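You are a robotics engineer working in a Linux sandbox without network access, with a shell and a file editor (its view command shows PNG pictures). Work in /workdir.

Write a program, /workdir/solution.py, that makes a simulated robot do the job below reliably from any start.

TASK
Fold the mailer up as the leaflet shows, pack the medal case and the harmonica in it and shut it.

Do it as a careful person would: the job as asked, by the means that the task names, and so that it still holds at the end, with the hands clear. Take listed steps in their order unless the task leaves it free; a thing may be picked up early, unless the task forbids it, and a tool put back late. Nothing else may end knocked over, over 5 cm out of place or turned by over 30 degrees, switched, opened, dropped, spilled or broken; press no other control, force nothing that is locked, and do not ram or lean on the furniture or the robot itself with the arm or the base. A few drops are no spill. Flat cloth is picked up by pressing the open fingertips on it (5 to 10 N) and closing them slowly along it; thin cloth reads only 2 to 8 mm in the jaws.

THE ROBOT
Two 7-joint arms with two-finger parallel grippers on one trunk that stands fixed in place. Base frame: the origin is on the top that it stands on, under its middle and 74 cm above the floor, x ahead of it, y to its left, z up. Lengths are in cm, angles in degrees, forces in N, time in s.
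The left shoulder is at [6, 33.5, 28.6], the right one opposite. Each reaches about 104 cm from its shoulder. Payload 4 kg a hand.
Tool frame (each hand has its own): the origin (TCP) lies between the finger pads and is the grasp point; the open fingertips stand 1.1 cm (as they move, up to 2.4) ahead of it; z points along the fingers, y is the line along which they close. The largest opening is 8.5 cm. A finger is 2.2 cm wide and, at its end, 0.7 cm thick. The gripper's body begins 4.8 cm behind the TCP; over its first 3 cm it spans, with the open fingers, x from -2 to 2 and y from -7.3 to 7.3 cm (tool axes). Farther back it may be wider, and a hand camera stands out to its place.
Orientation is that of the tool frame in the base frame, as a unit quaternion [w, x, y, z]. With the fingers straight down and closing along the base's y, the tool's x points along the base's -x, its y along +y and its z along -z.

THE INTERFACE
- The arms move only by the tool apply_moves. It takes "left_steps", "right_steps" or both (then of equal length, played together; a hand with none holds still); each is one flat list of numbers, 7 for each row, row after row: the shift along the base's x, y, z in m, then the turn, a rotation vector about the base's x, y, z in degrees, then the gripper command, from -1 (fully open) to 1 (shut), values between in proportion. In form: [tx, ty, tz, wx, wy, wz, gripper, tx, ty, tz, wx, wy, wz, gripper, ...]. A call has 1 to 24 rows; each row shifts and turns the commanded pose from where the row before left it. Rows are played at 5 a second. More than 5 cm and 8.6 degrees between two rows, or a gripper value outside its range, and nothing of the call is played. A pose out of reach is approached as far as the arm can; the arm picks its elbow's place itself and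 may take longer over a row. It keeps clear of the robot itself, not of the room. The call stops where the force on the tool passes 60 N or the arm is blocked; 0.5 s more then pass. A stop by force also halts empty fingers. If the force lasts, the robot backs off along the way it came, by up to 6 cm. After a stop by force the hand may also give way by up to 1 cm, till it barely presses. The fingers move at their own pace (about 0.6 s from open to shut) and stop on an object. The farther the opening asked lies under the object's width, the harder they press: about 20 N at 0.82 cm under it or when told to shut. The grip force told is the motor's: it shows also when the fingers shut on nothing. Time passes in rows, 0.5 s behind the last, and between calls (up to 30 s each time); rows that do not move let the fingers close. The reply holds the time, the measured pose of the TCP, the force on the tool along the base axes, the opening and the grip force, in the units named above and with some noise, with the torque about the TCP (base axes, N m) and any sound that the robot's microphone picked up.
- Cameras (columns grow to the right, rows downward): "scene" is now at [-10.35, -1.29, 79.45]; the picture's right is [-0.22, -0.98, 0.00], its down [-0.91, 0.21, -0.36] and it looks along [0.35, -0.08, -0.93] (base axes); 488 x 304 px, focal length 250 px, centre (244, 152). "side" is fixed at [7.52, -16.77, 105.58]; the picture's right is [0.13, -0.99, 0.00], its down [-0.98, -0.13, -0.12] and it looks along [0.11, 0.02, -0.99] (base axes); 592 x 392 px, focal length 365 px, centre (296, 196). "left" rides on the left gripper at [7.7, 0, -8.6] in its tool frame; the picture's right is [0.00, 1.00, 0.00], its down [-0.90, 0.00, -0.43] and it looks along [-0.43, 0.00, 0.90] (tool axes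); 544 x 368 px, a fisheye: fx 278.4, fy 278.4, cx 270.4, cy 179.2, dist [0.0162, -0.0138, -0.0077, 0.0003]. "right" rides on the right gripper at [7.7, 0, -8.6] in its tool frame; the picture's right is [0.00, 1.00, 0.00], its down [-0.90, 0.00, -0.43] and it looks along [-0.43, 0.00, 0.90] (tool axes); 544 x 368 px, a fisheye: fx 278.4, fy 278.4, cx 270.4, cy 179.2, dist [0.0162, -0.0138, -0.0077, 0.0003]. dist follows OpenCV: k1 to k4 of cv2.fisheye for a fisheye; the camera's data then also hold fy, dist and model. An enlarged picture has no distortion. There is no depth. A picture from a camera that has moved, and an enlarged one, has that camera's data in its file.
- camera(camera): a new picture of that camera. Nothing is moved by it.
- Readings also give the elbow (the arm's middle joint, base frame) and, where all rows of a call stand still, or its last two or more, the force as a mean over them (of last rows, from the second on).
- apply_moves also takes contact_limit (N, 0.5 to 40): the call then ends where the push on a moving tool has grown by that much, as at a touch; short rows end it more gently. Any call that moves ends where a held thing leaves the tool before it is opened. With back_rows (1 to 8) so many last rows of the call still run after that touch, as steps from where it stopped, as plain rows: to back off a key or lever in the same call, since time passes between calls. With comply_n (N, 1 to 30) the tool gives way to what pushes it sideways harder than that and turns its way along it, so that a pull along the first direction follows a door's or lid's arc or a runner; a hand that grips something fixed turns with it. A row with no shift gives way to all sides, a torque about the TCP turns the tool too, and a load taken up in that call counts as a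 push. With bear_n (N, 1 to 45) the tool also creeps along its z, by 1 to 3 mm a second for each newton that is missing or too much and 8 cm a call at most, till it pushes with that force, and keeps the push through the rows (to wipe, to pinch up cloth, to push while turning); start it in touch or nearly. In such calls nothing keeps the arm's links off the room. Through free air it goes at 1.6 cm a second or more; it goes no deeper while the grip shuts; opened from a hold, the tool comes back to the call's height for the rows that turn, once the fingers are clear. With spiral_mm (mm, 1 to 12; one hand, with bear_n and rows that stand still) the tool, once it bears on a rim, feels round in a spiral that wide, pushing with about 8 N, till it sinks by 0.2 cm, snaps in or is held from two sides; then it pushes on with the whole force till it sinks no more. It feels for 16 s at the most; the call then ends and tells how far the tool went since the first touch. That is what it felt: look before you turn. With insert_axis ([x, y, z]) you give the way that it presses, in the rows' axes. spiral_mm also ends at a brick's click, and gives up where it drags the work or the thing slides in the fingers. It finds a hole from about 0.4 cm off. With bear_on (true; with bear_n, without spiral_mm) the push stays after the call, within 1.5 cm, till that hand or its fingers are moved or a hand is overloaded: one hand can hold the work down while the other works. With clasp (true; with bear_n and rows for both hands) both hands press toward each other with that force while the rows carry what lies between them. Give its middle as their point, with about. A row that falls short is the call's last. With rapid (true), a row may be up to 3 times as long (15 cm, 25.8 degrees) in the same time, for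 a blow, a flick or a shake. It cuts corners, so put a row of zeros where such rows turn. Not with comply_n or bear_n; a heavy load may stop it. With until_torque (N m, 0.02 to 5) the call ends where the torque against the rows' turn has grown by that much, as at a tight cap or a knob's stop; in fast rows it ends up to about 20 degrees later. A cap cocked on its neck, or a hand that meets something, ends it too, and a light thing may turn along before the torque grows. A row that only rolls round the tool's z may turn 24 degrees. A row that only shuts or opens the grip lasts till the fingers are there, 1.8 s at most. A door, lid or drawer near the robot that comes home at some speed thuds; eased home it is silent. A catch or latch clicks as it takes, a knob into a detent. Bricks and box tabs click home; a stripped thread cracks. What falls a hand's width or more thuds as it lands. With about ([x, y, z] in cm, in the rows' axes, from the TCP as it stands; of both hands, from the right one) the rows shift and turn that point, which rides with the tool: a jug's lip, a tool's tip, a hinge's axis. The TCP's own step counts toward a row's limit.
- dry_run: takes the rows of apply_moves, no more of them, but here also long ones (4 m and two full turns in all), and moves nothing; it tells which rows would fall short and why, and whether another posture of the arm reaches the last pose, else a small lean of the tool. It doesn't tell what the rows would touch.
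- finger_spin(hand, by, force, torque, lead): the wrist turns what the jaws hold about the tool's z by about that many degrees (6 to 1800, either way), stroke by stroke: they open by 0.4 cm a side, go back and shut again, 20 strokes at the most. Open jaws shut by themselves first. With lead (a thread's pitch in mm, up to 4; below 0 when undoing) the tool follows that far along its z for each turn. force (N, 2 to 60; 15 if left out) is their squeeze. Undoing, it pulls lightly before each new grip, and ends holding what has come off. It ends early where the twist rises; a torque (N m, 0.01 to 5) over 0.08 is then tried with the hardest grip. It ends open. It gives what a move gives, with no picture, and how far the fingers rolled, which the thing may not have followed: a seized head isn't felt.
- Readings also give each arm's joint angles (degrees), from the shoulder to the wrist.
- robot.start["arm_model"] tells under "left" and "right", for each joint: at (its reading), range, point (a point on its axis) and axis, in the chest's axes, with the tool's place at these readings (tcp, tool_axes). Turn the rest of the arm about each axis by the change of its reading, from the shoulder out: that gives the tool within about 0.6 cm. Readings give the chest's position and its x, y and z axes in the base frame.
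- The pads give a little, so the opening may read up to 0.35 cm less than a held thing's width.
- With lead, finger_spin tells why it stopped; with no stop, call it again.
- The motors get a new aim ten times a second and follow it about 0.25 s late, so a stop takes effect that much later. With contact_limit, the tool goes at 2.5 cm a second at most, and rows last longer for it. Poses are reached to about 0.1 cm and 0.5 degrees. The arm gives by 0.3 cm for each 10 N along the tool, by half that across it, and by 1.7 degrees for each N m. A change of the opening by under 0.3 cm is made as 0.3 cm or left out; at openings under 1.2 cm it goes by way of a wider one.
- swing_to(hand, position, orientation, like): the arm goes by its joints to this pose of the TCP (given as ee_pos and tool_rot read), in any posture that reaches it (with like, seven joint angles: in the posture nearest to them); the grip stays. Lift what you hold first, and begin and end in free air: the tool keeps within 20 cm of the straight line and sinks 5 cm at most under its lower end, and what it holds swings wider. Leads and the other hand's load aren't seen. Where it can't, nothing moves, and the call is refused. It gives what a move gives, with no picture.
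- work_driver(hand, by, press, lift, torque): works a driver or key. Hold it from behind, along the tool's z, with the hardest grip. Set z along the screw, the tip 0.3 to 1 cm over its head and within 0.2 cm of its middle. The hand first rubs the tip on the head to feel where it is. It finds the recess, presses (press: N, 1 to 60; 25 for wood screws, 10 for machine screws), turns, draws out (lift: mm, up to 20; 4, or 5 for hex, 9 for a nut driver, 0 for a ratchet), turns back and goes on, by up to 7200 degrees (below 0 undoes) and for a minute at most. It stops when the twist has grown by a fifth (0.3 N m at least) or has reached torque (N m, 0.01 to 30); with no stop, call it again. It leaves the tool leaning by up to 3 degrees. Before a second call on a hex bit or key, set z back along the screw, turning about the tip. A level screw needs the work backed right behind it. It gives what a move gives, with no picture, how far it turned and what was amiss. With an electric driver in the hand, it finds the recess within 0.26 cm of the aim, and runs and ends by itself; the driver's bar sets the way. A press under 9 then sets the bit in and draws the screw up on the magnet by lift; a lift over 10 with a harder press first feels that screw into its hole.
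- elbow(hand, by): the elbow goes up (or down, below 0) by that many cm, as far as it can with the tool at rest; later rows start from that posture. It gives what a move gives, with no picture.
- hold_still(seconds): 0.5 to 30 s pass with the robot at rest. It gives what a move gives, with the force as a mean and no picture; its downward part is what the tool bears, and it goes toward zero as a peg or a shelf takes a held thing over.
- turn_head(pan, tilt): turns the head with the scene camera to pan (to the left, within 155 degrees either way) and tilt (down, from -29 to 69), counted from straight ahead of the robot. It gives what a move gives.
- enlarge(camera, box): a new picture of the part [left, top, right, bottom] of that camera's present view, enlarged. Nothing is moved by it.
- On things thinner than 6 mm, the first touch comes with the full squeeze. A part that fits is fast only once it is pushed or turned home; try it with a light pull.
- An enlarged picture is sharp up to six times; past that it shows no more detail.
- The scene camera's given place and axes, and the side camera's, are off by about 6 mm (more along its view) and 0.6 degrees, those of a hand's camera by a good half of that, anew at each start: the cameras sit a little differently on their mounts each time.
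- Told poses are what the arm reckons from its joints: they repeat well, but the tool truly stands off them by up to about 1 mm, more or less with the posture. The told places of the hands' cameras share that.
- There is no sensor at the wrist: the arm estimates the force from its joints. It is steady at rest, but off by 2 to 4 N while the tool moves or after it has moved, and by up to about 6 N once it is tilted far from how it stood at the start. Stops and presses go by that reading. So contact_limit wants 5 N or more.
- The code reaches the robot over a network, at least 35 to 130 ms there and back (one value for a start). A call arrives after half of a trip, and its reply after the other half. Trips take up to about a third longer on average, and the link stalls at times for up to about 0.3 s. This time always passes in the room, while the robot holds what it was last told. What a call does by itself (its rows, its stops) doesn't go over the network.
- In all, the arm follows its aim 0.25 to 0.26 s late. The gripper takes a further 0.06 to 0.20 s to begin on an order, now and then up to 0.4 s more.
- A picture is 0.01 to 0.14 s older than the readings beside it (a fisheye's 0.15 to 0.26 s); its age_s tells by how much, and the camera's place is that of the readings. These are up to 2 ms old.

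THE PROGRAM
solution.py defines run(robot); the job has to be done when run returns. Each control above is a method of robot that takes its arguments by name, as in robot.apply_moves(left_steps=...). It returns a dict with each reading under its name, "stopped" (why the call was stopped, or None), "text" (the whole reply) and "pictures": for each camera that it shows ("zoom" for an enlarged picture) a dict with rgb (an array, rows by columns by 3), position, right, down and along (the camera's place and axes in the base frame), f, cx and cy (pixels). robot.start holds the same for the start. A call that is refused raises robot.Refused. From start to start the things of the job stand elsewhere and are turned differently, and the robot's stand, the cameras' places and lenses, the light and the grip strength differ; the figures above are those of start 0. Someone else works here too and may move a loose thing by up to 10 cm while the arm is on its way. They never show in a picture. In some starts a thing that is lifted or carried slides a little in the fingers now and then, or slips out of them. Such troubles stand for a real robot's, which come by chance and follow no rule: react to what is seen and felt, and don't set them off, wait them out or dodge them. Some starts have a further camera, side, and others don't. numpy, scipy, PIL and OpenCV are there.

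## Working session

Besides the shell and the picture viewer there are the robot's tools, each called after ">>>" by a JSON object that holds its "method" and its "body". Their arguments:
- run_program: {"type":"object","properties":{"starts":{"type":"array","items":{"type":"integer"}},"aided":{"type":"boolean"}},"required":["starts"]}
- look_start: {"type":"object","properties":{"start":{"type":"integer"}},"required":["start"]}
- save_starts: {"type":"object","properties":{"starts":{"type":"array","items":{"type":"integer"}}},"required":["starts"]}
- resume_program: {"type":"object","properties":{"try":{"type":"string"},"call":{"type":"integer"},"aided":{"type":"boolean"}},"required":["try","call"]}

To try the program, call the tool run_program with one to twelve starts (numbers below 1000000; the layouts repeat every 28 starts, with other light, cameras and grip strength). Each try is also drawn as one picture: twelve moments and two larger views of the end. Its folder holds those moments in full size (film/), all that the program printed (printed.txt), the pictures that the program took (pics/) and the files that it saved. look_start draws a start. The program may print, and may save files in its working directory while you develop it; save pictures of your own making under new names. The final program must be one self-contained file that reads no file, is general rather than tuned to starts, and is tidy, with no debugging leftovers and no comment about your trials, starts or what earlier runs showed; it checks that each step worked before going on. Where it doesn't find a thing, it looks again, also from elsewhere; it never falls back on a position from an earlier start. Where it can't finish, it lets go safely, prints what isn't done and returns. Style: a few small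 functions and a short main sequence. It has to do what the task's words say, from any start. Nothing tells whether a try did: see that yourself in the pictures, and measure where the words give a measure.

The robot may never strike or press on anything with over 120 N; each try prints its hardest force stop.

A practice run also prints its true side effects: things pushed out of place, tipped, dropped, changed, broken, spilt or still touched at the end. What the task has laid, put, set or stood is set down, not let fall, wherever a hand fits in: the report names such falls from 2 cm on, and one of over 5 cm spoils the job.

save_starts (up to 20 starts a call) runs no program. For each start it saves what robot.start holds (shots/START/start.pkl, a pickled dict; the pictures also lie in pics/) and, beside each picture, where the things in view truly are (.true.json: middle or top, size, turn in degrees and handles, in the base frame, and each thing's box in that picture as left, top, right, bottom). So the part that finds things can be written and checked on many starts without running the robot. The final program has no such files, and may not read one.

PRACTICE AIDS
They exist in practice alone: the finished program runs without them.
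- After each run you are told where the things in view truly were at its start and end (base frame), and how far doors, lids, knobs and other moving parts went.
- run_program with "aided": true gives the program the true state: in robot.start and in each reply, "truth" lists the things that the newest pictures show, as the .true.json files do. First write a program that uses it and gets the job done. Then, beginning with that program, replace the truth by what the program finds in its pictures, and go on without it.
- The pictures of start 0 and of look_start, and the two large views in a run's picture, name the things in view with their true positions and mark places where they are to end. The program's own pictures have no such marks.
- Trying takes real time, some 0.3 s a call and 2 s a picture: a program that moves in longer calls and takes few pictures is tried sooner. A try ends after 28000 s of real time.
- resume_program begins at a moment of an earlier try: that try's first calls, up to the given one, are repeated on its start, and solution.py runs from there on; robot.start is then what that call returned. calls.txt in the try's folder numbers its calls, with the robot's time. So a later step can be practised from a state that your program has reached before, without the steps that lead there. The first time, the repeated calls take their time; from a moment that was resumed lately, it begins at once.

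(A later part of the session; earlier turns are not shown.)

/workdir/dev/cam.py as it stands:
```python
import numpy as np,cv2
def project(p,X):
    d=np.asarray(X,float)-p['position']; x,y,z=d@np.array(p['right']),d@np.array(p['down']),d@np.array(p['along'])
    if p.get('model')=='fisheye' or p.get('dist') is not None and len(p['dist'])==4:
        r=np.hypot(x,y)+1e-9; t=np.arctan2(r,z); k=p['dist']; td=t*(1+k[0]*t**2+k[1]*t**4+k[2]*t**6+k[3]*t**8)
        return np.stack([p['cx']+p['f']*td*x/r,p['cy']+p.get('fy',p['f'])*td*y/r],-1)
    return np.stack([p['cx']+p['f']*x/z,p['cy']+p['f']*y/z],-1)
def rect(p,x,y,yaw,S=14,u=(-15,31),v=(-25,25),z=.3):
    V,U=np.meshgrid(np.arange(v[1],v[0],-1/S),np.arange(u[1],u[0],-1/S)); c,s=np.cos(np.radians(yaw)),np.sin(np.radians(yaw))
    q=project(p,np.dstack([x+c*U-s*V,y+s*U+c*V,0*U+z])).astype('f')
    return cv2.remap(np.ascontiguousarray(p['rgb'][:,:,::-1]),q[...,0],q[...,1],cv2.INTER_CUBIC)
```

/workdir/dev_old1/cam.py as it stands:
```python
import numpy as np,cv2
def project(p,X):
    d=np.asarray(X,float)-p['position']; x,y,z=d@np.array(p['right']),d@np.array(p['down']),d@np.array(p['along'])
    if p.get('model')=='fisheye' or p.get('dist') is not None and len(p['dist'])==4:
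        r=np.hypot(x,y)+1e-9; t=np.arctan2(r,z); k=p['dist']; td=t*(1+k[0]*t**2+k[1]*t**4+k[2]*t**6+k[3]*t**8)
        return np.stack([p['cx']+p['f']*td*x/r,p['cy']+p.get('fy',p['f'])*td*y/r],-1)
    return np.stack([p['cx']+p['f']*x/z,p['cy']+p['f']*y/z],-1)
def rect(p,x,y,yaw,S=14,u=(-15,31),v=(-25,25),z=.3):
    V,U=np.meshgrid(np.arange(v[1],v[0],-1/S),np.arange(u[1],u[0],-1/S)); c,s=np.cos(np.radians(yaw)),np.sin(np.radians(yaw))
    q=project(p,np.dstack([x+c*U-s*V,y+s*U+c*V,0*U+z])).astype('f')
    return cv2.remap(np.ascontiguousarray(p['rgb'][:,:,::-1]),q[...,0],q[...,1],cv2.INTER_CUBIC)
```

>>> {"method": "run_program", "body": {"starts": [58,88,118,149,179,209,241,270,302,332,362,391], "aided": true}}

```text
start 58: the program ran to its end; ended at 81 s after 43 calls; force stops 0; side effects: none; picture: runs/088_start58/film.png
truly, at the start (base frame, cm): mailer middle [10.0, -15.2, 0.2], turned -81.0 degrees; medal case middle [23.0, 13.0, 1.0], turned 61.0 degrees; mailer inside top [10.4, -15.1, 0.3], turned -81.0 degrees; harmonica middle [20.6, -46.7, 1.0], turned -51.0 degrees; wiping dock middle [71.0, -13.0, 3.1], turned 90.0 degrees; dock leaflet middle [51.9, -35.0, 13.3], turned 90.0 degrees; laptop drive middle [71.0, 11.0, 6.0], turned 0.0 degrees; mailer leaflet middle [47.4, 19.2, 13.3], turned -94.0 degrees; mailer tuck flap middle [35.4, -11.2, 0.2], turned to -0.0 degrees (shut 90.0, open 0.0); laptop drive middle [71.0, 17.0, 6.0], turned 180.0 degrees; memory stick middle [80.0, 9.5, 4.6], turned 180.0 degrees; mailer lid middle [27.2, -12.5, 0.2], turned to -0.0 degrees (shut 90.0, open 0.0); mailer left lid wing middle [25.6, -2.1, 0.2], turned to 0.0 degrees (shut 90.0, open 0.0); stick holder middle [74.0,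 16.0, 1.5], turned 90.0 degrees; memory stick middle [80.0, 14.0, 4.6], turned 0.0 degrees; mailer right lid wing middle [28.9, -22.9, 0.2], turned to 0.0 degrees (shut 90.0, open 0.0)
truly, at the end (base frame, cm): mailer middle [10.0, -15.2, 0.2], turned -81.0 degrees; medal case middle [23.0, 13.0, 1.0], turned 61.0 degrees; mailer inside top [10.4, -15.1, 0.3], turned -81.0 degrees; harmonica middle [20.6, -46.7, 1.0], turned -51.0 degrees; fan vane middle [31.5, 68.7, 3.0], turned 90.0 degrees; fan vane middle [31.5, 56.3, 3.0], turned -90.0 degrees; fan vane middle [38.5, 68.7, 3.0], turned 90.0 degrees; vane holder middle [38.5, 62.5, 1.3], turned -90.0 degrees; fan vane middle [38.5, 56.3, 3.0], turned -90.0 degrees; fan vane middle [45.5, 68.7, 3.0], turned 90.0 degrees; fan vane middle [45.5, 56.3, 3.0], turned -90.0 degrees; mailer right inner wall middle [13.0, -34.4, 0.2], turned to 0.0 degrees (shut 90.0, open 0.0); mailer right wall top middle [12.4, -31.0, 0.2], turned to 0.0 degrees (shut 90.0, open 0.0)
truly, parts that move: mailer tuck flap turns from 90 (shut) to 0 (open) degrees: -0 at the start, -0 to -0 on the way, -0 at the end; mailer lid turns from 90 (shut) to 0 (open) degrees: -0 at the start, -0 to -0 on the way, -0 at the end; mailer left lid wing turns from 90 (shut) to 0 (open) degrees: 0 at the start, 0 to 0 on the way, 0 at the end; mailer right lid wing turns from 90 (shut) to 0 (open) degrees: 0 at the start, 0 to 0 on the way, 0 at the end; mailer right inner wall turns from 90 (shut) to 0 (open) degrees: 0 at the start, 0 to 0 on the way, 0 at the end; mailer right back ear turns from 90 (shut) to 0 (open) degrees: 0 at the start, 0 to 0 on the way, 0 at the end; mailer right wall top turns from 90 (shut) to 0 (open) degrees: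 0 at the start, 0 to 0 on the way, 0 at the end; mailer left back ear turns from 90 (shut) to 0 (open) degrees: 0 at the start, 0 to 0 on the way, 0 at the end

start 88: the program ran to its end; ended at 91 s after 47 calls; force stops 0; side effects: none; picture: runs/088_start88/film.png
truly, at the start (base frame, cm): mailer middle [20.7, 21.8, 0.2], turned 75.0 degrees; medal case middle [20.5, -15.5, 1.0], turned 160.0 degrees; mailer inside top [20.3, 21.9, 0.3], turned 75.0 degrees; harmonica middle [25.4, 52.5, 1.0], turned -23.0 degrees; mailer left front ear middle [26.2, 8.5, 0.2], turned to -0.0 degrees (shut 90.0, open 0.0); mailer front wall middle [29.1, 19.6, 0.2], turned to 0.0 degrees (shut 90.0, open 0.0); mailer left outer wall middle [17.5, 9.7, 0.2], turned to -0.0 degrees (shut 90.0, open 0.0); mailer left wall top middle [16.6, 6.3, 0.2], turned to 0.0 degrees (shut 90.0, open 0.0); mailer left inner wall middle [15.8, 3.0, 0.2], turned to 0.0 degrees (shut 90.0, open 0.0); mailer right inner wall middle [25.5, 40.5, 0.2], turned to 0.0 degrees (shut 90.0, open 0.0); mailer right front ear middle [31.9, 30.7, 0.2], turned to -0.0 degrees (shut 90.0, open 0.0); mailer right wall top middle [24.7, 37.2, 0.2], turned to 0.0 degrees (shut 90.0, open 0.0); mailer right outer wall middle [23.8, 33.9, 0.2], turned to -0.0 degrees (shut 90.0, open 0.0); mailer left back ear middle [9.4, 12.8, 0.2], turned to 0.0 degrees (shut 90.0, open 0.0); mailer back wall middle [12.1, 24.0, 0.2], turned to -0.0 degrees (shut 90.0, open 0.0)
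truly, at the end (base frame, cm): mailer middle [20.7, 21.8, 0.2], turned 75.0 degrees; medal case middle [20.5, -15.5, 1.0], turned 160.0 degrees; mailer inside top [20.3, 21.9, 0.3], turned 75.0 degrees; harmonica middle [25.4, 52.5, 1.0], turned -23.0 degrees; fan vane middle [-1.5, -58.7, 3.0], turned -90.0 degrees; fan vane middle [-8.5, -58.7, 3.0], turned -90.0 degrees; pyramid base middle [-6.0, -80.0, 1.1], turned 90.0 degrees; fan vane middle [-1.5, -46.3, 3.0], turned 90.0 degrees; vane holder middle [-8.5, -52.5, 1.3], turned 90.0 degrees; fan vane middle [-15.5, -58.7, 3.0], turned -90.0 degrees; fan vane middle [-8.5, -46.3, 3.0], turned 90.0 degrees; mailer right inner wall middle [25.5, 40.5, 0.2], turned to 0.0 degrees (shut 90.0, open 0.0); mailer right lid wing middle [6.4, 36.3, 0.2], turned to 0.0 degrees (shut 90.0, open 0.0); mailer right wall top middle [24.7, 37.2, 0.2], turned to 0.0 degrees (shut 90.0, open 0.0); mailer right back ear middle [15.2, 35.1, 0.2], turned to 0.0 degrees (shut 90.0, open 0.0); fan vane middle [-15.5, -46.3, 3.0], turned 90.0 degrees
truly, parts that move: mailer left front ear turns from 90 (shut) to 0 (open) degrees: -0 at the start, -0 to -0 on the way, -0 at the end; mailer front wall turns from 90 (shut) to 0 (open) degrees: 0 at the start, 0 to 0 on the way, 0 at the end; mailer left outer wall turns from 90 (shut) to 0 (open) degrees: -0 at the start, -0 to -0 on the way, -0 at the end; mailer left wall top turns from 90 (shut) to 0 (open) degrees: 0 at the start, 0 to 0 on the way, 0 at the end; mailer left inner wall turns from 90 (shut) to 0 (open) degrees: 0 at the start, 0 to 0 on the way, 0 at the end; mailer right inner wall turns from 90 (shut) to 0 (open) degrees: 0 at the start, 0 to 0 on the way,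 0 at the end; mailer right front ear turns from 90 (shut) to 0 (open) degrees: -0 at the start, -0 to -0 on the way, -0 at the end; mailer right wall top turns from 90 (shut) to 0 (open) degrees: 0 at the start, 0 to 0 on the way, 0 at the end

start 118: the program ran to its end; ended at 89 s after 47 calls; force stops 0; side effects: none; picture: runs/088_start118/film.png
truly, at the start (base frame, cm): mailer middle [22.7, 19.9, 0.2], turned 55.0 degrees; medal case middle [7.3, -11.1, 1.0], turned -136.0 degrees; mailer inside top [22.3, 20.1, 0.3], turned 55.0 degrees; harmonica middle [1.6, 55.7, 1.0], turned -98.0 degrees; mailer front wall middle [29.8, 14.8, 0.2], turned to 0.0 degrees (shut 90.0, open 0.0); mailer left front ear middle [23.2, 5.5, 0.2], turned to -0.0 degrees (shut 90.0, open 0.0); mailer right front ear middle [36.4, 24.3, 0.2], turned to -0.0 degrees (shut 90.0, open 0.0); mailer left outer wall middle [15.5, 9.6, 0.2], turned to -0.0 degrees (shut 90.0, open 0.0); mailer left wall top middle [13.5, 6.8, 0.2], turned to 0.0 degrees (shut 90.0, open 0.0); mailer right inner wall middle [33.8, 35.7, 0.2], turned to 0.0 degrees (shut 90.0, open 0.0); mailer left inner wall middle [11.5, 4.0, 0.2], turned to 0.0 degrees (shut 90.0, open 0.0); mailer right outer wall middle [29.9, 30.1, 0.2], turned to -0.0 degrees (shut 90.0, open 0.0); mailer right wall top middle [31.9, 32.9, 0.2], turned to 0.0 degrees (shut 90.0, open 0.0); mailer back wall middle [15.5, 24.9, 0.2], turned to -0.0 degrees (shut 90.0, open 0.0); mailer left back ear middle [9.0, 15.4, 0.2], turned to 0.0 degrees (shut 90.0, open 0.0); mailer right back ear middle [22.2, 34.2, 0.2], turned to 0.0 degrees (shut 90.0, open 0.0)
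truly, at the end (base frame, cm): mailer middle [22.7, 19.9, 0.2], turned 55.0 degrees; medal case middle [7.3, -11.1, 1.0], turned -136.0 degrees; mailer inside top [22.3, 20.1, 0.3], turned 55.0 degrees; harmonica middle [1.6, 55.7, 1.0], turned -98.0 degrees; fan vane middle [-1.5, -58.7, 3.0], turned -90.0 degrees; fan vane middle [-8.5, -58.7, 3.0], turned -90.0 degrees; pyramid base middle [-6.0, -80.0, 1.1], turned 90.0 degrees; fan vane middle [-1.5, -46.3, 3.0], turned 90.0 degrees; vane holder middle [-8.5, -52.5, 1.3], turned 90.0 degrees; fan vane middle [-15.5, -58.7, 3.0], turned -90.0 degrees; fan vane middle [-8.5, -46.3, 3.0], turned 90.0 degrees; mailer right lid wing middle [14.4, 38.5, 0.2], turned to 0.0 degrees (shut 90.0, open 0.0); mailer right back ear middle [22.2, 34.2, 0.2], turned to 0.0 degrees (shut 90.0, open 0.0); fan vane middle [-15.5, -46.3, 3.0], turned 90.0 degrees; mailer tuck flap middle [1.6, 34.6, 0.2], turned to -0.0 degrees (shut 90.0, open 0.0); mailer right inner wall middle [33.8, 35.7, 0.2], turned to 0.0 degrees (shut 90.0, open 0.0)
truly, parts that move: mailer front wall turns from 90 (shut) to 0 (open) degrees: 0 at the start, 0 to 0 on the way, 0 at the end; mailer left front ear turns from 90 (shut) to 0 (open) degrees: -0 at the start, -0 to -0 on the way, -0 at the end; mailer right front ear turns from 90 (shut) to 0 (open) degrees: -0 at the start, -0 to -0 on the way, -0 at the end; mailer left outer wall turns from 90 (shut) to 0 (open) degrees: -0 at the start, -0 to -0 on the way, -0 at the end; mailer left wall top turns from 90 (shut) to 0 (open) degrees: 0 at the start, 0 to 0 on the way, 0 at the end; mailer right inner wall turns from 90 (shut) to 0 (open) degrees: 0 at the start, 0 to 0 on the way, 0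 at the end; mailer left inner wall turns from 90 (shut) to 0 (open) degrees: 0 at the start, 0 to 0 on the way, 0 at the end; mailer right outer wall turns from 90 (shut) to 0 (open) degrees: -0 at the start, -0 to -0 on the way, -0 at the end

start 149: the program ran to its end; ended at 67 s after 39 calls; force stops 0; side effects: none; picture: runs/088_start149/film.png
truly, at the start (base frame, cm): mailer middle [13.6, -1.1, 0.2], turned -99.0 degrees; medal case middle [18.5, 29.3, 1.0], turned 4.0 degrees; mailer inside top [14.0, -1.2, 0.3], turned -99.0 degrees; harmonica middle [16.6, -34.7, 1.0], turned -72.0 degrees; mailer leaflet middle [44.5, 22.6, 13.3], turned -70.0 degrees; dock leaflet middle [51.9, -25.0, 13.3], turned 90.0 degrees; mailer left lid wing middle [32.5, 6.4, 0.2], turned to 0.0 degrees (shut 90.0, open 0.0); mailer left back ear middle [24.0, 8.8, 0.2], turned to 0.0 degrees (shut 90.0, open 0.0); mailer right lid wing middle [29.1, -14.3, 0.2], turned to 0.0 degrees (shut 90.0, open 0.0); mailer tuck flap middle [39.0, -5.3, 0.2], turned to -0.0 degrees (shut 90.0, open 0.0); laptop drive middle [71.0, 21.0, 6.0], turned 0.0 degrees; mailer lid middle [30.8, -4.0, 0.2], turned to -0.0 degrees (shut 90.0, open 0.0); mailer left inner wall middle [16.7, 18.0, 0.2], turned to 0.0 degrees (shut 90.0, open 0.0); mailer left wall top middle [16.1, 14.6, 0.2], turned to 0.0 degrees (shut 90.0, open 0.0); mailer left outer wall middle [15.6, 11.2, 0.2], turned to -0.0 degrees (shut 90.0, open 0.0); mailer right back ear middle [20.3, -13.9, 0.2], turned to 0.0 degrees (shut 90.0, open 0.0)
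truly, at the end (base frame, cm): mailer middle [13.6, -1.1, 0.2], turned -99.0 degrees; medal case middle [18.5, 29.3, 1.0], turned 4.0 degrees; mailer inside top [14.0, -1.2, 0.3], turned -99.0 degrees; harmonica middle [16.6, -34.7, 1.0], turned -72.0 degrees; fan vane middle [31.5, 66.3, 3.0], turned -90.0 degrees; fan vane middle [38.5, 66.3, 3.0], turned -90.0 degrees; vane holder middle [38.5, 72.5, 1.3], turned -90.0 degrees; fan vane middle [38.5, 78.7, 3.0], turned 90.0 degrees; fan vane middle [45.5, 66.3, 3.0], turned -90.0 degrees; fan vane middle [45.5, 78.7, 3.0], turned 90.0 degrees; pyramid base middle [36.0, 100.0, 1.1], turned -90.0 degrees
truly, parts that move: mailer left lid wing turns from 90 (shut) to 0 (open) degrees: 0 at the start, 0 to 0 on the way, 0 at the end; mailer left back ear turns from 90 (shut) to 0 (open) degrees: 0 at the start, 0 to 0 on the way, 0 at the end; mailer right lid wing turns from 90 (shut) to 0 (open) degrees: 0 at the start, 0 to 0 on the way, 0 at the end; mailer tuck flap turns from 90 (shut) to 0 (open) degrees: -0 at the start, -0 to -0 on the way, -0 at the end; mailer lid turns from 90 (shut) to 0 (open) degrees: -0 at the start, -0 to -0 on the way, -0 at the end; mailer left inner wall turns from 90 (shut) to 0 (open) degrees: 0 at the start, 0 to 0 on the way, 0 at the end; mailer left wall top turns from 90 (shut) to 0 (open) degrees: 0 at the start, 0 to 0 on the way, 0 at the end; mailer left outer wall turns from 90 (shut) to 0 (open) degrees: -0 at the start, -0 to -0 on the way, -0 at the end

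start 179: the program ran to its end; ended at 79 s after 47 calls; force stops 0; side effects: none; picture: runs/088_start179/film.png
truly, at the start (base frame, cm): mailer middle [13.1, -11.4, 0.2], turned -83.0 degrees; medal case middle [10.9, 16.7, 1.0], turned -35.0 degrees; mailer inside top [13.5, -11.4, 0.3], turned -83.0 degrees; harmonica middle [4.9, -48.4, 1.0], turned 44.0 degrees; mailer tuck flap middle [38.6, -8.2, 0.2], turned to -0.0 degrees (shut 90.0, open 0.0); mailer lid middle [30.4, -9.2, 0.2], turned to -0.0 degrees (shut 90.0, open 0.0); mailer leaflet middle [47.2, 14.8, 13.3], turned -75.0 degrees; mailer left lid wing middle [29.1, 1.2, 0.2], turned to 0.0 degrees (shut 90.0, open 0.0); mailer right lid wing middle [31.7, -19.7, 0.2], turned to 0.0 degrees (shut 90.0, open 0.0); mailer back wall middle [21.8, -10.3, 0.2], turned to -0.0 degrees (shut 90.0, open 0.0); mailer left back ear middle [20.2, 1.1, 0.2], turned to 0.0 degrees (shut 90.0, open 0.0); mailer right back ear middle [23.1, -21.7, 0.2], turned to 0.0 degrees (shut 90.0, open 0.0); dock leaflet middle [51.9, -35.0, 13.3], turned 90.0 degrees; mailer left outer wall middle [11.5, 1.0, 0.2], turned to -0.0 degrees (shut 90.0, open 0.0); mailer right outer wall middle [14.6, -23.8, 0.2], turned to -0.0 degrees (shut 90.0, open 0.0); mailer left wall top middle [11.1, 4.4, 0.2], turned to 0.0 degrees (shut 90.0, open 0.0)
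truly, at the end (base frame, cm): mailer middle [13.1, -11.4, 0.2], turned -83.0 degrees; medal case middle [10.9, 16.7, 1.0], turned -35.0 degrees; mailer inside top [13.5, -11.4, 0.3], turned -83.0 degrees; harmonica middle [4.9, -48.4, 1.0], turned 44.0 degrees; fan vane middle [31.5, 68.7, 3.0], turned 90.0 degrees; fan vane middle [31.5, 56.3, 3.0], turned -90.0 degrees; fan vane middle [38.5, 68.7, 3.0], turned 90.0 degrees; vane holder middle [38.5, 62.5, 1.3], turned -90.0 degrees; fan vane middle [38.5, 56.3, 3.0], turned -90.0 degrees; fan vane middle [45.5, 68.7, 3.0], turned 90.0 degrees; pyramid base middle [36.0, 90.0, 1.1], turned -90.0 degrees; fan vane middle [45.5, 56.3, 3.0], turned -90.0 degrees; mailer right inner wall middle [15.5, -30.7, 0.2], turned to 0.0 degrees (shut 90.0, open 0.0)
truly, parts that move: mailer tuck flap turns from 90 (shut) to 0 (open) degrees: -0 at the start, -0 to -0 on the way, -0 at the end; mailer lid turns from 90 (shut) to 0 (open) degrees: -0 at the start, -0 to -0 on the way, -0 at the end; mailer left lid wing turns from 90 (shut) to 0 (open) degrees: 0 at the start, 0 to 0 on the way, 0 at the end; mailer right lid wing turns from 90 (shut) to 0 (open) degrees: 0 at the start, 0 to 0 on the way, 0 at the end; mailer back wall turns from 90 (shut) to 0 (open) degrees: -0 at the start, -0 to -0 on the way, -0 at the end; mailer left back ear turns from 90 (shut) to 0 (open) degrees: 0 at the start, 0 to 0 on the way, 0 at the end; mailer right back ear turns from 90 (shut) to 0 (open) degrees: 0 at the start, 0 to 0 on the way, 0 at the end; mailer left outer wall turns from 90 (shut) to 0 (open) degrees: -0 at the start, -0 to -0 on the way, -0 at the end

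start 209: the program ran to its end; ended at 86 s after 43 calls; force stops 1, the hardest at 68 N; side effects: wiping leaflet was pushed out of place; wiping leaflet is still touched; picture: runs/088_start209/film.png
truly, at the start (base frame, cm): mailer middle [3.0, -16.8, 0.2], turned -81.0 degrees; medal case middle [16.2, 8.4, 1.0], turned 24.0 degrees; mailer inside top [3.4, -16.7, 0.3], turned -81.0 degrees; harmonica middle [17.8, -37.8, 1.0], turned -71.0 degrees; dock leaflet middle [46.9, -40.3, 13.3], turned 90.0 degrees; mailer leaflet middle [41.8, 13.1, 13.3], turned -96.0 degrees; mailer tuck flap middle [28.4, -12.9, 0.2], turned to -0.0 degrees (shut 90.0, open 0.0); mailer left lid wing middle [18.7, -3.8, 0.2], turned to 0.0 degrees (shut 90.0, open 0.0); mailer lid middle [20.2, -14.2, 0.2], turned to -0.0 degrees (shut 90.0, open 0.0); mailer right lid wing middle [21.9, -24.6, 0.2], turned to 0.0 degrees (shut 90.0, open 0.0); desktop drive middle [69.0, -44.0, 8.4], turned 0.0 degrees; desktop drive middle [69.0, -51.0, 8.4], turned 180.0 degrees; laptop drive middle [66.0, 6.0, 6.0], turned 0.0 degrees; mailer back wall middle [11.7, -15.5, 0.2], turned to -0.0 degrees (shut 90.0, open 0.0); mailer left back ear middle [9.8, -4.1, 0.2], turned to 0.0 degrees (shut 90.0, open 0.0); wiping dock middle [66.0, -18.0, 3.1], turned 90.0 degrees
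truly, at the end (base frame, cm): mailer middle [3.0, -16.8, 0.2], turned -81.0 degrees; medal case middle [16.2, 8.4, 1.0], turned 24.0 degrees; mailer inside top [3.4, -16.7, 0.3], turned -81.0 degrees; harmonica middle [17.7, -37.7, 1.0], turned -72.0 degrees; dock leaflet middle [25.0, -63.4, 13.3], turned 74.0 degrees; fan vane middle [26.5, 63.7, 3.0], turned 90.0 degrees; fan vane middle [33.5, 63.7, 3.0], turned 90.0 degrees; fan vane middle [26.5, 51.3, 3.0], turned -90.0 degrees; vane holder middle [33.5, 57.5, 1.3], turned -90.0 degrees; fan vane middle [33.5, 51.3, 3.0], turned -90.0 degrees; pyramid base middle [31.0, 85.0, 1.1], turned -90.0 degrees; fan vane middle [40.5, 63.7, 3.0], turned 90.0 degrees; fan vane middle [40.5, 51.3, 3.0], turned -90.0 degrees; mailer right inner wall middle [5.9, -36.0, 0.2], turned to 0.0 degrees (shut 90.0, open 0.0)
truly, parts that move: mailer tuck flap turns from 90 (shut) to 0 (open) degrees: -0 at the start, -0 to -0 on the way, -0 at the end; mailer left lid wing turns from 90 (shut) to 0 (open) degrees: 0 at the start, 0 to 0 on the way, 0 at the end; mailer lid turns from 90 (shut) to 0 (open) degrees: -0 at the start, -0 to -0 on the way, -0 at the end; mailer right lid wing turns from 90 (shut) to 0 (open) degrees: 0 at the start, 0 to 0 on the way, 0 at the end; mailer back wall turns from 90 (shut) to 0 (open) degrees: -0 at the start, -0 to -0 on the way, -0 at the end; mailer left back ear turns from 90 (shut) to 0 (open) degrees: 0 at the start, 0 to 0 on the way, 0 at the end; mailer right inner wall turns from 90 (shut) to 0 (open) degrees: 0 at the start, 0 to 0 on the way, 0 at the end; mailer left outer wall turns from 90 (shut) to 0 (open) degrees: -0 at the start, -0 to -0 on the way, -0 at the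 end

start 241: the program ran to its end; ended at 74 s after 39 calls; force stops 0; side effects: none; picture: runs/088_start241/film.png
truly, at the start (base frame, cm): mailer middle [22.7, 4.8, 0.2], turned 115.0 degrees; medal case middle [7.6, -23.4, 1.0], turned 16.0 degrees; mailer inside top [22.3, 4.6, 0.3], turned 115.0 degrees; harmonica middle [24.6, 41.1, 1.0], turned -83.0 degrees; mailer left front ear middle [35.4, -2.0, 0.2], turned to -0.0 degrees (shut 90.0, open 0.0); mailer left outer wall middle [28.0, -6.6, 0.2], turned to -0.0 degrees (shut 90.0, open 0.0); mailer left wall top middle [29.5, -9.7, 0.2], turned to 0.0 degrees (shut 90.0, open 0.0); mailer left inner wall middle [30.9, -12.8, 0.2], turned to 0.0 degrees (shut 90.0, open 0.0); mailer front wall middle [30.7, 8.5, 0.2], turned to 0.0 degrees (shut 90.0, open 0.0); mailer left back ear middle [19.7, -9.3, 0.2], turned to 0.0 degrees (shut 90.0, open 0.0); mailer back wall middle [14.7, 1.0, 0.2], turned to -0.0 degrees (shut 90.0, open 0.0); mailer right front ear middle [25.7, 18.8, 0.2], turned to -0.0 degrees (shut 90.0, open 0.0); mailer right outer wall middle [17.4, 16.1, 0.2], turned to -0.0 degrees (shut 90.0, open 0.0); mailer left lid wing middle [11.3, -12.1, 0.2], turned to 0.0 degrees (shut 90.0, open 0.0); mailer right wall top middle [16.0, 19.3, 0.2], turned to 0.0 degrees (shut 90.0, open 0.0); mailer lid middle [6.9, -2.6, 0.2], turned to -0.0 degrees (shut 90.0, open 0.0)
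truly, at the end (base frame, cm): mailer middle [22.7, 4.8, 0.2], turned 115.0 degrees; medal case middle [7.6, -23.4, 1.0], turned 16.0 degrees; mailer inside top [22.3, 4.6, 0.3], turned 115.0 degrees; harmonica middle [24.6, 41.1, 1.0], turned -83.0 degrees; fan vane middle [-1.5, -66.3, 3.0], turned 90.0 degrees; fan vane middle [-1.5, -78.7, 3.0], turned -90.0 degrees; fan vane middle [-8.5, -66.3, 3.0], turned 90.0 degrees; vane holder middle [-8.5, -72.5, 1.3], turned 90.0 degrees; fan vane middle [-8.5, -78.7, 3.0], turned -90.0 degrees; fan vane middle [-15.5, -66.3, 3.0], turned 90.0 degrees; fan vane middle [-15.5, -78.7, 3.0], turned -90.0 degrees; pyramid base middle [-6.0, -100.0, 1.1], turned 90.0 degrees
truly, parts that move: mailer left front ear turns from 90 (shut) to 0 (open) degrees: -0 at the start, -0 to -0 on the way, -0 at the end; mailer left outer wall turns from 90 (shut) to 0 (open) degrees: -0 at the start, -0 to -0 on the way, -0 at the end; mailer left wall top turns from 90 (shut) to 0 (open) degrees: 0 at the start, 0 to 0 on the way, 0 at the end; mailer left inner wall turns from 90 (shut) to 0 (open) degrees: 0 at the start, 0 to 0 on the way, 0 at the end; mailer front wall turns from 90 (shut) to 0 (open) degrees: 0 at the start, 0 to 0 on the way, 0 at the end; mailer left back ear turns from 90 (shut) to 0 (open) degrees: 0 at the start, 0 to 0 on the way, 0 at the end; mailer back wall turns from 90 (shut) to 0 (open) degrees: -0 at the start, -0 to -0 on the way, -0 at the end; mailer right front ear turns from 90 (shut) to 0 (open) degrees: -0 at the start, -0 to -0 on the way, -0 at the end

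start 270: the program ran to its end; ended at 83 s after 43 calls; force stops 0; side effects: none; picture: runs/088_start270/film.png
truly, at the start (base frame, cm): mailer middle [22.6, 25.7, 0.2], turned 109.0 degrees; medal case middle [16.4, -7.2, 1.0], turned 168.0 degrees; mailer inside top [22.2, 25.6, 0.3], turned 109.0 degrees; harmonica middle [15.7, 59.1, 1.0], turned 148.0 degrees; mailer left inner wall middle [29.0, 7.4, 0.2], turned to 0.0 degrees (shut 90.0, open 0.0); mailer left wall top middle [27.8, 10.6, 0.2], turned to 0.0 degrees (shut 90.0, open 0.0); mailer left front ear middle [34.6, 17.7, 0.2], turned to -0.0 degrees (shut 90.0, open 0.0); mailer left outer wall middle [26.7, 13.9, 0.2], turned to -0.0 degrees (shut 90.0, open 0.0); mailer left back ear middle [18.2, 12.0, 0.2], turned to 0.0 degrees (shut 90.0, open 0.0); mailer front wall middle [30.9, 28.6, 0.2], turned to 0.0 degrees (shut 90.0, open 0.0); mailer left lid wing middle [9.5, 10.0, 0.2], turned to 0.0 degrees (shut 90.0, open 0.0); mailer back wall middle [14.3, 22.8, 0.2], turned to -0.0 degrees (shut 90.0, open 0.0); mailer right inner wall middle [16.2, 44.0, 0.2], turned to 0.0 degrees (shut 90.0, open 0.0); mailer lid middle [6.1, 20.0, 0.2], turned to -0.0 degrees (shut 90.0, open 0.0); mailer right front ear middle [27.0, 39.4, 0.2], turned to -0.0 degrees (shut 90.0, open 0.0); mailer right wall top middle [17.4, 40.8, 0.2], turned to 0.0 degrees (shut 90.0, open 0.0)
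truly, at the end (base frame, cm): mailer middle [22.6, 25.7, 0.2], turned 109.0 degrees; medal case middle [16.4, -7.2, 1.0], turned 168.0 degrees; mailer inside top [22.2, 25.6, 0.3], turned 109.0 degrees; harmonica middle [15.7, 59.1, 1.0], turned 148.0 degrees; fan vane middle [-1.5, -58.7, 3.0], turned -90.0 degrees; fan vane middle [-8.5, -58.7, 3.0], turned -90.0 degrees; pyramid base middle [-6.0, -80.0, 1.1], turned 90.0 degrees; fan vane middle [-1.5, -46.3, 3.0], turned 90.0 degrees; mailer right inner wall middle [16.2, 44.0, 0.2], turned to 0.0 degrees (shut 90.0, open 0.0); vane holder middle [-8.5, -52.5, 1.3], turned 90.0 degrees; mailer right wall top middle [17.4, 40.8, 0.2], turned to 0.0 degrees (shut 90.0, open 0.0); fan vane middle [-15.5, -58.7, 3.0], turned -90.0 degrees; fan vane middle [-8.5, -46.3, 3.0], turned 90.0 degrees; mailer right outer wall middle [18.5, 37.5, 0.2], turned to -0.0 degrees (shut 90.0, open 0.0); mailer right front ear middle [27.0, 39.4, 0.2], turned to -0.0 degrees (shut 90.0, open 0.0); fan vane middle [-15.5, -46.3, 3.0], turned 90.0 degrees
truly, parts that move: mailer left inner wall turns from 90 (shut) to 0 (open) degrees: 0 at the start, 0 to 0 on the way, 0 at the end; mailer left wall top turns from 90 (shut) to 0 (open) degrees: 0 at the start, 0 to 0 on the way, 0 at the end; mailer left front ear turns from 90 (shut) to 0 (open) degrees: -0 at the start, -0 to -0 on the way, -0 at the end; mailer left outer wall turns from 90 (shut) to 0 (open) degrees: -0 at the start, -0 to -0 on the way, -0 at the end; mailer left back ear turns from 90 (shut) to 0 (open) degrees: 0 at the start, 0 to 0 on the way, 0 at the end; mailer front wall turns from 90 (shut) to 0 (open) degrees: 0 at the start, 0 to 0 on the way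, 0 at the end; mailer left lid wing turns from 90 (shut) to 0 (open) degrees: 0 at the start, 0 to 0 on the way, 0 at the end; mailer back wall turns from 90 (shut) to 0 (open) degrees: -0 at the start, -0 to -0 on the way, -0 at the end

start 302: the program ran to its end; ended at 87 s after 47 calls; force stops 0; side effects: none; picture: runs/088_start302/film.png
truly, at the start (base frame, cm): mailer middle [6.1, 17.5, 0.2], turned 92.0 degrees; medal case middle [13.5, -17.8, 1.0], turned -157.0 degrees; mailer inside top [5.7, 17.5, 0.3], turned 92.0 degrees; harmonica middle [-0.3, 53.5, 1.0], turned -5.0 degrees; mailer left front ear middle [15.1, 6.3, 0.2], turned to -0.0 degrees (shut 90.0, open 0.0); mailer front wall middle [14.9, 17.8, 0.2], turned to 0.0 degrees (shut 90.0, open 0.0); mailer left wall top middle [6.5, 1.5, 0.2], turned to 0.0 degrees (shut 90.0, open 0.0); mailer left outer wall middle [6.4, 5.0, 0.2], turned to -0.0 degrees (shut 90.0, open 0.0); mailer left inner wall middle [6.6, -1.9, 0.2], turned to 0.0 degrees (shut 90.0, open 0.0)
truly, at the end (base frame, cm): mailer middle [6.1, 17.5, 0.2], turned 92.0 degrees; medal case middle [13.5, -17.8, 1.0], turned -157.0 degrees; mailer inside top [5.7, 17.5, 0.3], turned 92.0 degrees; harmonica middle [-0.3, 53.5, 1.0], turned -5.0 degrees; fan vane middle [-16.5, -63.7, 3.0], turned -90.0 degrees; mailer right inner wall middle [5.5, 36.9, 0.2], turned to 0.0 degrees (shut 90.0, open 0.0); fan vane middle [-16.5, -51.3, 3.0], turned 90.0 degrees; mailer right wall top middle [5.6, 33.5, 0.2], turned to 0.0 degrees (shut 90.0, open 0.0); fan vane middle [-23.5, -63.7, 3.0], turned -90.0 degrees
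truly, parts that move: mailer left front ear turns from 90 (shut) to 0 (open) degrees: -0 at the start, -0 to -0 on the way, -0 at the end; mailer front wall turns from 90 (shut) to 0 (open) degrees: 0 at the start, 0 to 0 on the way, 0 at the end; mailer left wall top turns from 90 (shut) to 0 (open) degrees: 0 at the start, 0 to 0 on the way, 0 at the end; mailer left outer wall turns from 90 (shut) to 0 (open) degrees: -0 at the start, -0 to -0 on the way, -0 at the end; mailer left inner wall turns from 90 (shut) to 0 (open) degrees: 0 at the start, 0 to 0 on the way, 0 at the end; mailer right inner wall turns from 90 (shut) to 0 (open) degrees: 0 at the start, 0 to 0 on the way, 0 at the end; mailer left back ear turns from 90 (shut) to 0 (open) degrees: 0 at the start, 0 to 0 on the way, 0 at the end; mailer right front ear turns from 90 (shut) to 0 (open) degrees: -0 at the start, -0 to -0 on the way, -0 at the end

start 332: the program ran to its end; ended at 77 s after 43 calls; force stops 0; side effects: none; picture: runs/088_start332/film.png
truly, at the start (base frame, cm): mailer middle [20.0, 18.9, 0.2], turned 67.0 degrees; medal case middle [28.9, -12.0, 1.0], turned -60.0 degrees; mailer inside top [19.6, 19.0, 0.3], turned 67.0 degrees; harmonica middle [15.6, 59.2, 1.0], turned -40.0 degrees; mailer left front ear middle [23.6, 4.9, 0.2], turned to -0.0 degrees (shut 90.0, open 0.0); mailer front wall middle [28.1, 15.5, 0.2], turned to 0.0 degrees (shut 90.0, open 0.0); mailer right front ear middle [32.4, 26.2, 0.2], turned to -0.0 degrees (shut 90.0, open 0.0); mailer left outer wall middle [15.2, 7.3, 0.2], turned to -0.0 degrees (shut 90.0, open 0.0); mailer left wall top middle [13.8, 4.1, 0.2], turned to 0.0 degrees (shut 90.0, open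 0.0); mailer left inner wall middle [12.5, 1.0, 0.2], turned to 0.0 degrees (shut 90.0, open 0.0); mailer right outer wall middle [24.8, 30.4, 0.2], turned to -0.0 degrees (shut 90.0, open 0.0); mailer left back ear middle [7.6, 11.6, 0.2], turned to 0.0 degrees (shut 90.0, open 0.0); mailer right wall top middle [26.1, 33.7, 0.2], turned to 0.0 degrees (shut 90.0, open 0.0); mailer back wall middle [11.8, 22.3, 0.2], turned to -0.0 degrees (shut 90.0, open 0.0); mailer right inner wall middle [27.4, 36.8, 0.2], turned to 0.0 degrees (shut 90.0, open 0.0); mailer right back ear middle [16.4, 32.8, 0.2], turned to 0.0 degrees (shut 90.0, open 0.0)
truly, at the end (base frame, cm): mailer middle [20.0, 18.9, 0.2], turned 67.0 degrees; medal case middle [28.9, -12.0, 1.0], turned -60.0 degrees; mailer inside top [19.6, 19.0, 0.3], turned 67.0 degrees; harmonica middle [15.6, 59.2, 1.0], turned -40.0 degrees; fan vane middle [-1.5, -58.7, 3.0], turned -90.0 degrees; fan vane middle [-8.5, -58.7, 3.0], turned -90.0 degrees; pyramid base middle [-6.0, -80.0, 1.1], turned 90.0 degrees; fan vane middle [-1.5, -46.3, 3.0], turned 90.0 degrees; vane holder middle [-8.5, -52.5, 1.3], turned 90.0 degrees; fan vane middle [-15.5, -58.7, 3.0], turned -90.0 degrees; fan vane middle [-8.5, -46.3, 3.0], turned 90.0 degrees; mailer right lid wing middle [7.9, 35.3, 0.2], turned to 0.0 degrees (shut 90.0, open 0.0); mailer right inner wall middle [27.4, 36.8, 0.2], turned to 0.0 degrees (shut 90.0, open 0.0); fan vane middle [-15.5, -46.3, 3.0], turned 90.0 degrees; mailer right back ear middle [16.4, 32.8, 0.2], turned to 0.0 degrees (shut 90.0, open 0.0); mailer right wall top middle [26.1, 33.7, 0.2], turned to 0.0 degrees (shut 90.0, open 0.0)
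truly, parts that move: mailer left front ear turns from 90 (shut) to 0 (open) degrees: -0 at the start, -0 to -0 on the way, -0 at the end; mailer front wall turns from 90 (shut) to 0 (open) degrees: 0 at the start, 0 to 0 on the way, 0 at the end; mailer right front ear turns from 90 (shut) to 0 (open) degrees: -0 at the start, -0 to -0 on the way, -0 at the end; mailer left outer wall turns from 90 (shut) to 0 (open) degrees: -0 at the start, -0 to -0 on the way, -0 at the end; mailer left wall top turns from 90 (shut) to 0 (open) degrees: 0 at the start, 0 to 0 on the way, 0 at the end; mailer left inner wall turns from 90 (shut) to 0 (open) degrees: 0 at the start, 0 to 0 on the way, 0 at the end; mailer right outer wall turns from 90 (shut) to 0 (open) degrees: -0 at the start, -0 to -0 on the way, -0 at the end; mailer left back ear turns from 90 (shut) to 0 (open) degrees: 0 at the start, 0 to 0 on the way, 0 at the end

start 362: the program ran to its end; ended at 71 s after 39 calls; force stops 0; side effects: none; picture: runs/088_start362/film.png
truly, at the start (base frame, cm): mailer middle [16.8, -6.1, 0.2], turned 63.0 degrees; medal case middle [19.4, -50.4, 1.0], turned 2.0 degrees; mailer inside top [16.5, -5.9, 0.3], turned 63.0 degrees; harmonica middle [16.6, 26.9, 1.0], turned 38.0 degrees; fan vane middle [-1.5, -76.3, 3.0], turned 90.0 degrees; fan vane middle [-1.5, -88.7, 3.0], turned -90.0 degrees; fan vane middle [-8.5, -76.3, 3.0], turned 90.0 degrees; mailer right front ear middle [29.8, 0.2, 0.2], turned to -0.0 degrees (shut 90.0, open 0.0); fan vane middle [-8.5, -88.7, 3.0], turned -90.0 degrees; vane holder middle [-8.5, -82.5, 1.3], turned 90.0 degrees; mailer right wall top middle [24.1, 8.2, 0.2], turned to 0.0 degrees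 (shut 90.0, open 0.0); mailer right inner wall middle [25.6, 11.2, 0.2], turned to 0.0 degrees (shut 90.0, open 0.0); mailer right outer wall middle [22.5, 5.1, 0.2], turned to -0.0 degrees (shut 90.0, open 0.0); mailer front wall middle [24.6, -10.1, 0.2], turned to 0.0 degrees (shut 90.0, open 0.0); fan vane middle [-15.5, -76.3, 3.0], turned 90.0 degrees; fan vane middle [-15.5, -88.7, 3.0], turned -90.0 degrees
truly, at the end (base frame, cm): mailer middle [16.8, -6.1, 0.2], turned 63.0 degrees; medal case middle [19.4, -50.4, 1.0], turned 2.0 degrees; mailer inside top [16.5, -5.9, 0.3], turned 63.0 degrees; harmonica middle [16.6, 26.9, 1.0], turned 38.0 degrees; fan vane middle [-1.5, -76.3, 3.0], turned 90.0 degrees; fan vane middle [-8.5, -76.3, 3.0], turned 90.0 degrees; fan vane middle [-1.5, -88.7, 3.0], turned -90.0 degrees; vane holder middle [-8.5, -82.5, 1.3], turned 90.0 degrees; fan vane middle [-8.5, -88.7, 3.0], turned -90.0 degrees; fan vane middle [-15.5, -76.3, 3.0], turned 90.0 degrees; fan vane middle [-15.5, -88.7, 3.0], turned -90.0 degrees
truly, parts that move: mailer right front ear turns from 90 (shut) to 0 (open) degrees: -0 at the start, -0 to -0 on the way, -0 at the end; mailer right wall top turns from 90 (shut) to 0 (open) degrees: 0 at the start, 0 to 0 on the way, 0 at the end; mailer right inner wall turns from 90 (shut) to 0 (open) degrees: 0 at the start, 0 to 0 on the way, 0 at the end; mailer right outer wall turns from 90 (shut) to 0 (open) degrees: -0 at the start, -0 to -0 on the way, -0 at the end; mailer front wall turns from 90 (shut) to 0 (open) degrees: 0 at the start, 0 to 0 on the way, 0 at the end; mailer right back ear turns from 90 (shut) to 0 (open) degrees: 0 at the start, 0 to 0 on the way, 0 at the end; mailer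 right lid wing turns from 90 (shut) to 0 (open) degrees: 0 at the start, 0 to 0 on the way, 0 at the end; mailer back wall turns from 90 (shut) to 0 (open) degrees: -0 at the start, -0 to -0 on the way, -0 at the end

start 391: the program ran to its end; ended at 91 s after 47 calls; force stops 0; side effects: none; picture: runs/088_start391/film.png
truly, at the start (base frame, cm): mailer middle [20.1, 16.1, 0.2], turned 103.0 degrees; medal case middle [4.1, -17.8, 1.0], turned 107.0 degrees; mailer inside top [19.7, 16.0, 0.3], turned 103.0 degrees; harmonica middle [28.9, 53.2, 1.0], turned 93.0 degrees; mailer left front ear middle [31.1, 6.8, 0.2], turned to -0.0 degrees (shut 90.0, open 0.0); mailer left inner wall middle [24.4, -2.8, 0.2], turned to 0.0 degrees (shut 90.0, open 0.0); mailer left wall top middle [23.7, 0.5, 0.2], turned to 0.0 degrees (shut 90.0, open 0.0); mailer left outer wall middle [22.9, 3.9, 0.2], turned to -0.0 degrees (shut 90.0, open 0.0); mailer front wall middle [28.7, 18.0, 0.2], turned to 0.0 degrees (shut 90.0, open 0.0); mailer left back ear middle [14.2, 2.9, 0.2], turned to 0.0 degrees (shut 90.0, open 0.0); mailer right front ear middle [26.0, 29.2, 0.2], turned to -0.0 degrees (shut 90.0, open 0.0); mailer right inner wall middle [15.8, 35.0, 0.2], turned to 0.0 degrees (shut 90.0, open 0.0); mailer right wall top middle [16.6, 31.7, 0.2], turned to 0.0 degrees (shut 90.0, open 0.0); mailer back wall middle [11.5, 14.1, 0.2], turned to -0.0 degrees (shut 90.0, open 0.0); mailer right outer wall middle [17.3, 28.3, 0.2], turned to -0.0 degrees (shut 90.0, open 0.0); mailer left lid wing middle [5.4, 1.9, 0.2], turned to 0.0 degrees (shut 90.0, open 0.0)
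truly, at the end (base frame, cm): mailer middle [20.1, 16.1, 0.2], turned 103.0 degrees; medal case middle [4.1, -17.8, 1.0], turned 107.0 degrees; mailer inside top [19.7, 16.0, 0.3], turned 103.0 degrees; harmonica middle [28.9, 53.2, 1.0], turned 93.0 degrees; fan vane middle [-1.5, -68.7, 3.0], turned -90.0 degrees; fan vane middle [-1.5, -56.3, 3.0], turned 90.0 degrees; fan vane middle [-8.5, -68.7, 3.0], turned -90.0 degrees; vane holder middle [-8.5, -62.5, 1.3], turned 90.0 degrees; fan vane middle [-8.5, -56.3, 3.0], turned 90.0 degrees; fan vane middle [-15.5, -68.7, 3.0], turned -90.0 degrees; pyramid base middle [-6.0, -90.0, 1.1], turned 90.0 degrees; fan vane middle [-15.5, -56.3, 3.0], turned 90.0 degrees; mailer right inner wall middle [15.8, 35.0, 0.2], turned to 0.0 degrees (shut 90.0, open 0.0); mailer right wall top middle [16.6, 31.7, 0.2], turned to 0.0 degrees (shut 90.0, open 0.0)
truly, parts that move: mailer left front ear turns from 90 (shut) to 0 (open) degrees: -0 at the start, -0 to -0 on the way, -0 at the end; mailer left inner wall turns from 90 (shut) to 0 (open) degrees: 0 at the start, 0 to 0 on the way, 0 at the end; mailer left wall top turns from 90 (shut) to 0 (open) degrees: 0 at the start, 0 to 0 on the way, 0 at the end; mailer left outer wall turns from 90 (shut) to 0 (open) degrees: -0 at the start, -0 to -0 on the way, -0 at the end; mailer front wall turns from 90 (shut) to 0 (open) degrees: 0 at the start, 0 to 0 on the way, 0 at the end; mailer left back ear turns from 90 (shut) to 0 (open) degrees: 0 at the start, 0 to 0 on the way, 0 at the end; mailer right front ear turns from 90 (shut) to 0 (open) degrees: -0 at the start, -0 to -0 on the way, -0 at the end; mailer right inner wall turns from 90 (shut) to 0 (open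) degrees: 0 at the start, 0 to 0 on the way, 0 at the end
```

```bash
cd /workdir && dev/ls 12 1
```

```text
== 088_start58
== 088_start88
== 088_start118
== 088_start149
== 088_start179
== 088_start209
#38 t=80 r[19.3, -38.7, 16.0] F[-4, 0, 4] g5.7 j-42,4,2,135,-11,60,-11 sw0 e8,-35,71 stopped in row 14 (right hand): the force on the tool passed its limit at 68 N (the readings are from after the stop); t
== 088_start241
#25 t=54 r[12.5, -26.4, 14.1] F[1, 2, 2] g8.2 j-13,22,-40,136,2,59,144 sw16 e21,-37,68 right hand OOR: row 12 (row 12: the arm would meet the robot's body; short by 1.9 cm and 7.0 degrees)
== 088_start270
== 088_start302
== 088_start332
== 088_start362
== 088_start391
```

```bash
cd /workdir
cat > dev/data.py <<'E'
import pickle,glob
def stream(p):
    f=open(p,'rb')
    while 1:
        try: yield pickle.load(f)
        except EOFError: return
def recs(pat): 
    for d in sorted(glob.glob('/workdir/runs/'+pat)): yield d.split('/')[-1],list(stream(d+'/rec.pkl'))
def pic(r): return list(r['pics'].values())[0]
E
python - <<'E'
exec(open('dev/data.py').read())
import numpy as np,cv2
exec(open('dev/cam.py').read())
R=dict(recs('088*'))
r=R['088_start58']
for x in r[:7]:
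    p=pic(x); print(x['tag'],list(x['pics']),p['rgb'].shape,{k:(np.round(v,2).tolist() if k!='model' else v) for k,v in p.items() if k not in('rgb','right','down')})
rows=[]
for n in('088_start209','088_start302','088_start270'):
    row=[]
    for x in R[n][:3]:
        p=pic(x); X,Y=np.meshgrid(np.arange(60,-30,-1/3),np.arange(85,-85,-1/3),indexing='ij')
        P=np.dstack([X,Y,0*X]); q=project(p,P).astype('f'); im=cv2.remap(np.ascontiguousarray(p['rgb'][:,:,::-1]),q[...,0],q[...,1],cv2.INTER_LINEAR)
        row.append(im)
    rows.append(np.hstack([row[1][:,:300],row[0],row[2][:,-300:]]))
cv2.imwrite('v/a.png',np.vstack(rows))
E
```

```text
survey ['scene'] (304, 488, 3) {'position': [-10.21, 0.0, 79.45], 'along': [0.36, 0.0, -0.93], 'f': 245.3, 'cx': 244.0, 'cy': 152.0, 'age_s': 0.08}
survey ['left'] (368, 544, 3) {'position': [21.33, 65.38, 37.68], 'along': [-0.4, 0.15, -0.9], 'f': 278.4, 'cx': 270.4, 'cy': 179.2, 'fy': 278.4, 'dist': [0.02, -0.01, -0.01, 0.0], 'model': 'fisheye', 'age_s': 0.24}
survey ['right'] (368, 544, 3) {'position': [21.17, -65.29, 37.68], 'along': [-0.41, -0.15, -0.9], 'f': 278.4, 'cx': 270.4, 'cy': 179.2, 'fy': 278.4, 'dist': [0.02, -0.01, -0.01, 0.0], 'model': 'fisheye', 'age_s': 0.24}
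zoom ['zoom'] (304, 488, 3) {'position': [-10.21, 0.0, 79.45], 'along': [0.36, 0.0, -0.93], 'f': 414.2, 'cx': 244.0, 'cy': 172.3, 'age_s': 0.07}
calib ['left'] (368, 544, 3) {'position': [12.86, -17.46, 32.97], 'along': [0.41, 0.12, -0.9], 'f': 278.4, 'cx': 270.4, 'cy': 179.2, 'fy': 278.4, 'dist': [0.02, -0.01, -0.01, 0.0], 'model': 'fisheye', 'age_s': 0.22}
calib ['left'] (368, 544, 3) {'position': [27.58, -13.05, 32.98], 'along': [-0.41, -0.13, -0.9], 'f': 278.4, 'cx': 270.4, 'cy': 179.2, 'fy': 278.4, 'dist': [0.02, -0.01, -0.01, 0.0], 'model': 'fisheye', 'age_s': 0.23}
hover medal case ['left'] (368, 544, 3) {'position': [26.85, 19.72, 14.09], 'along': [-0.21, -0.38, -0.9], 'f': 278.4, 'cx': 270.4, 'cy': 179.2, 'fy': 278.4, 'dist': [0.02, -0.01, -0.01, 0.0], 'model': 'fisheye', 'age_s': 0.24}
```

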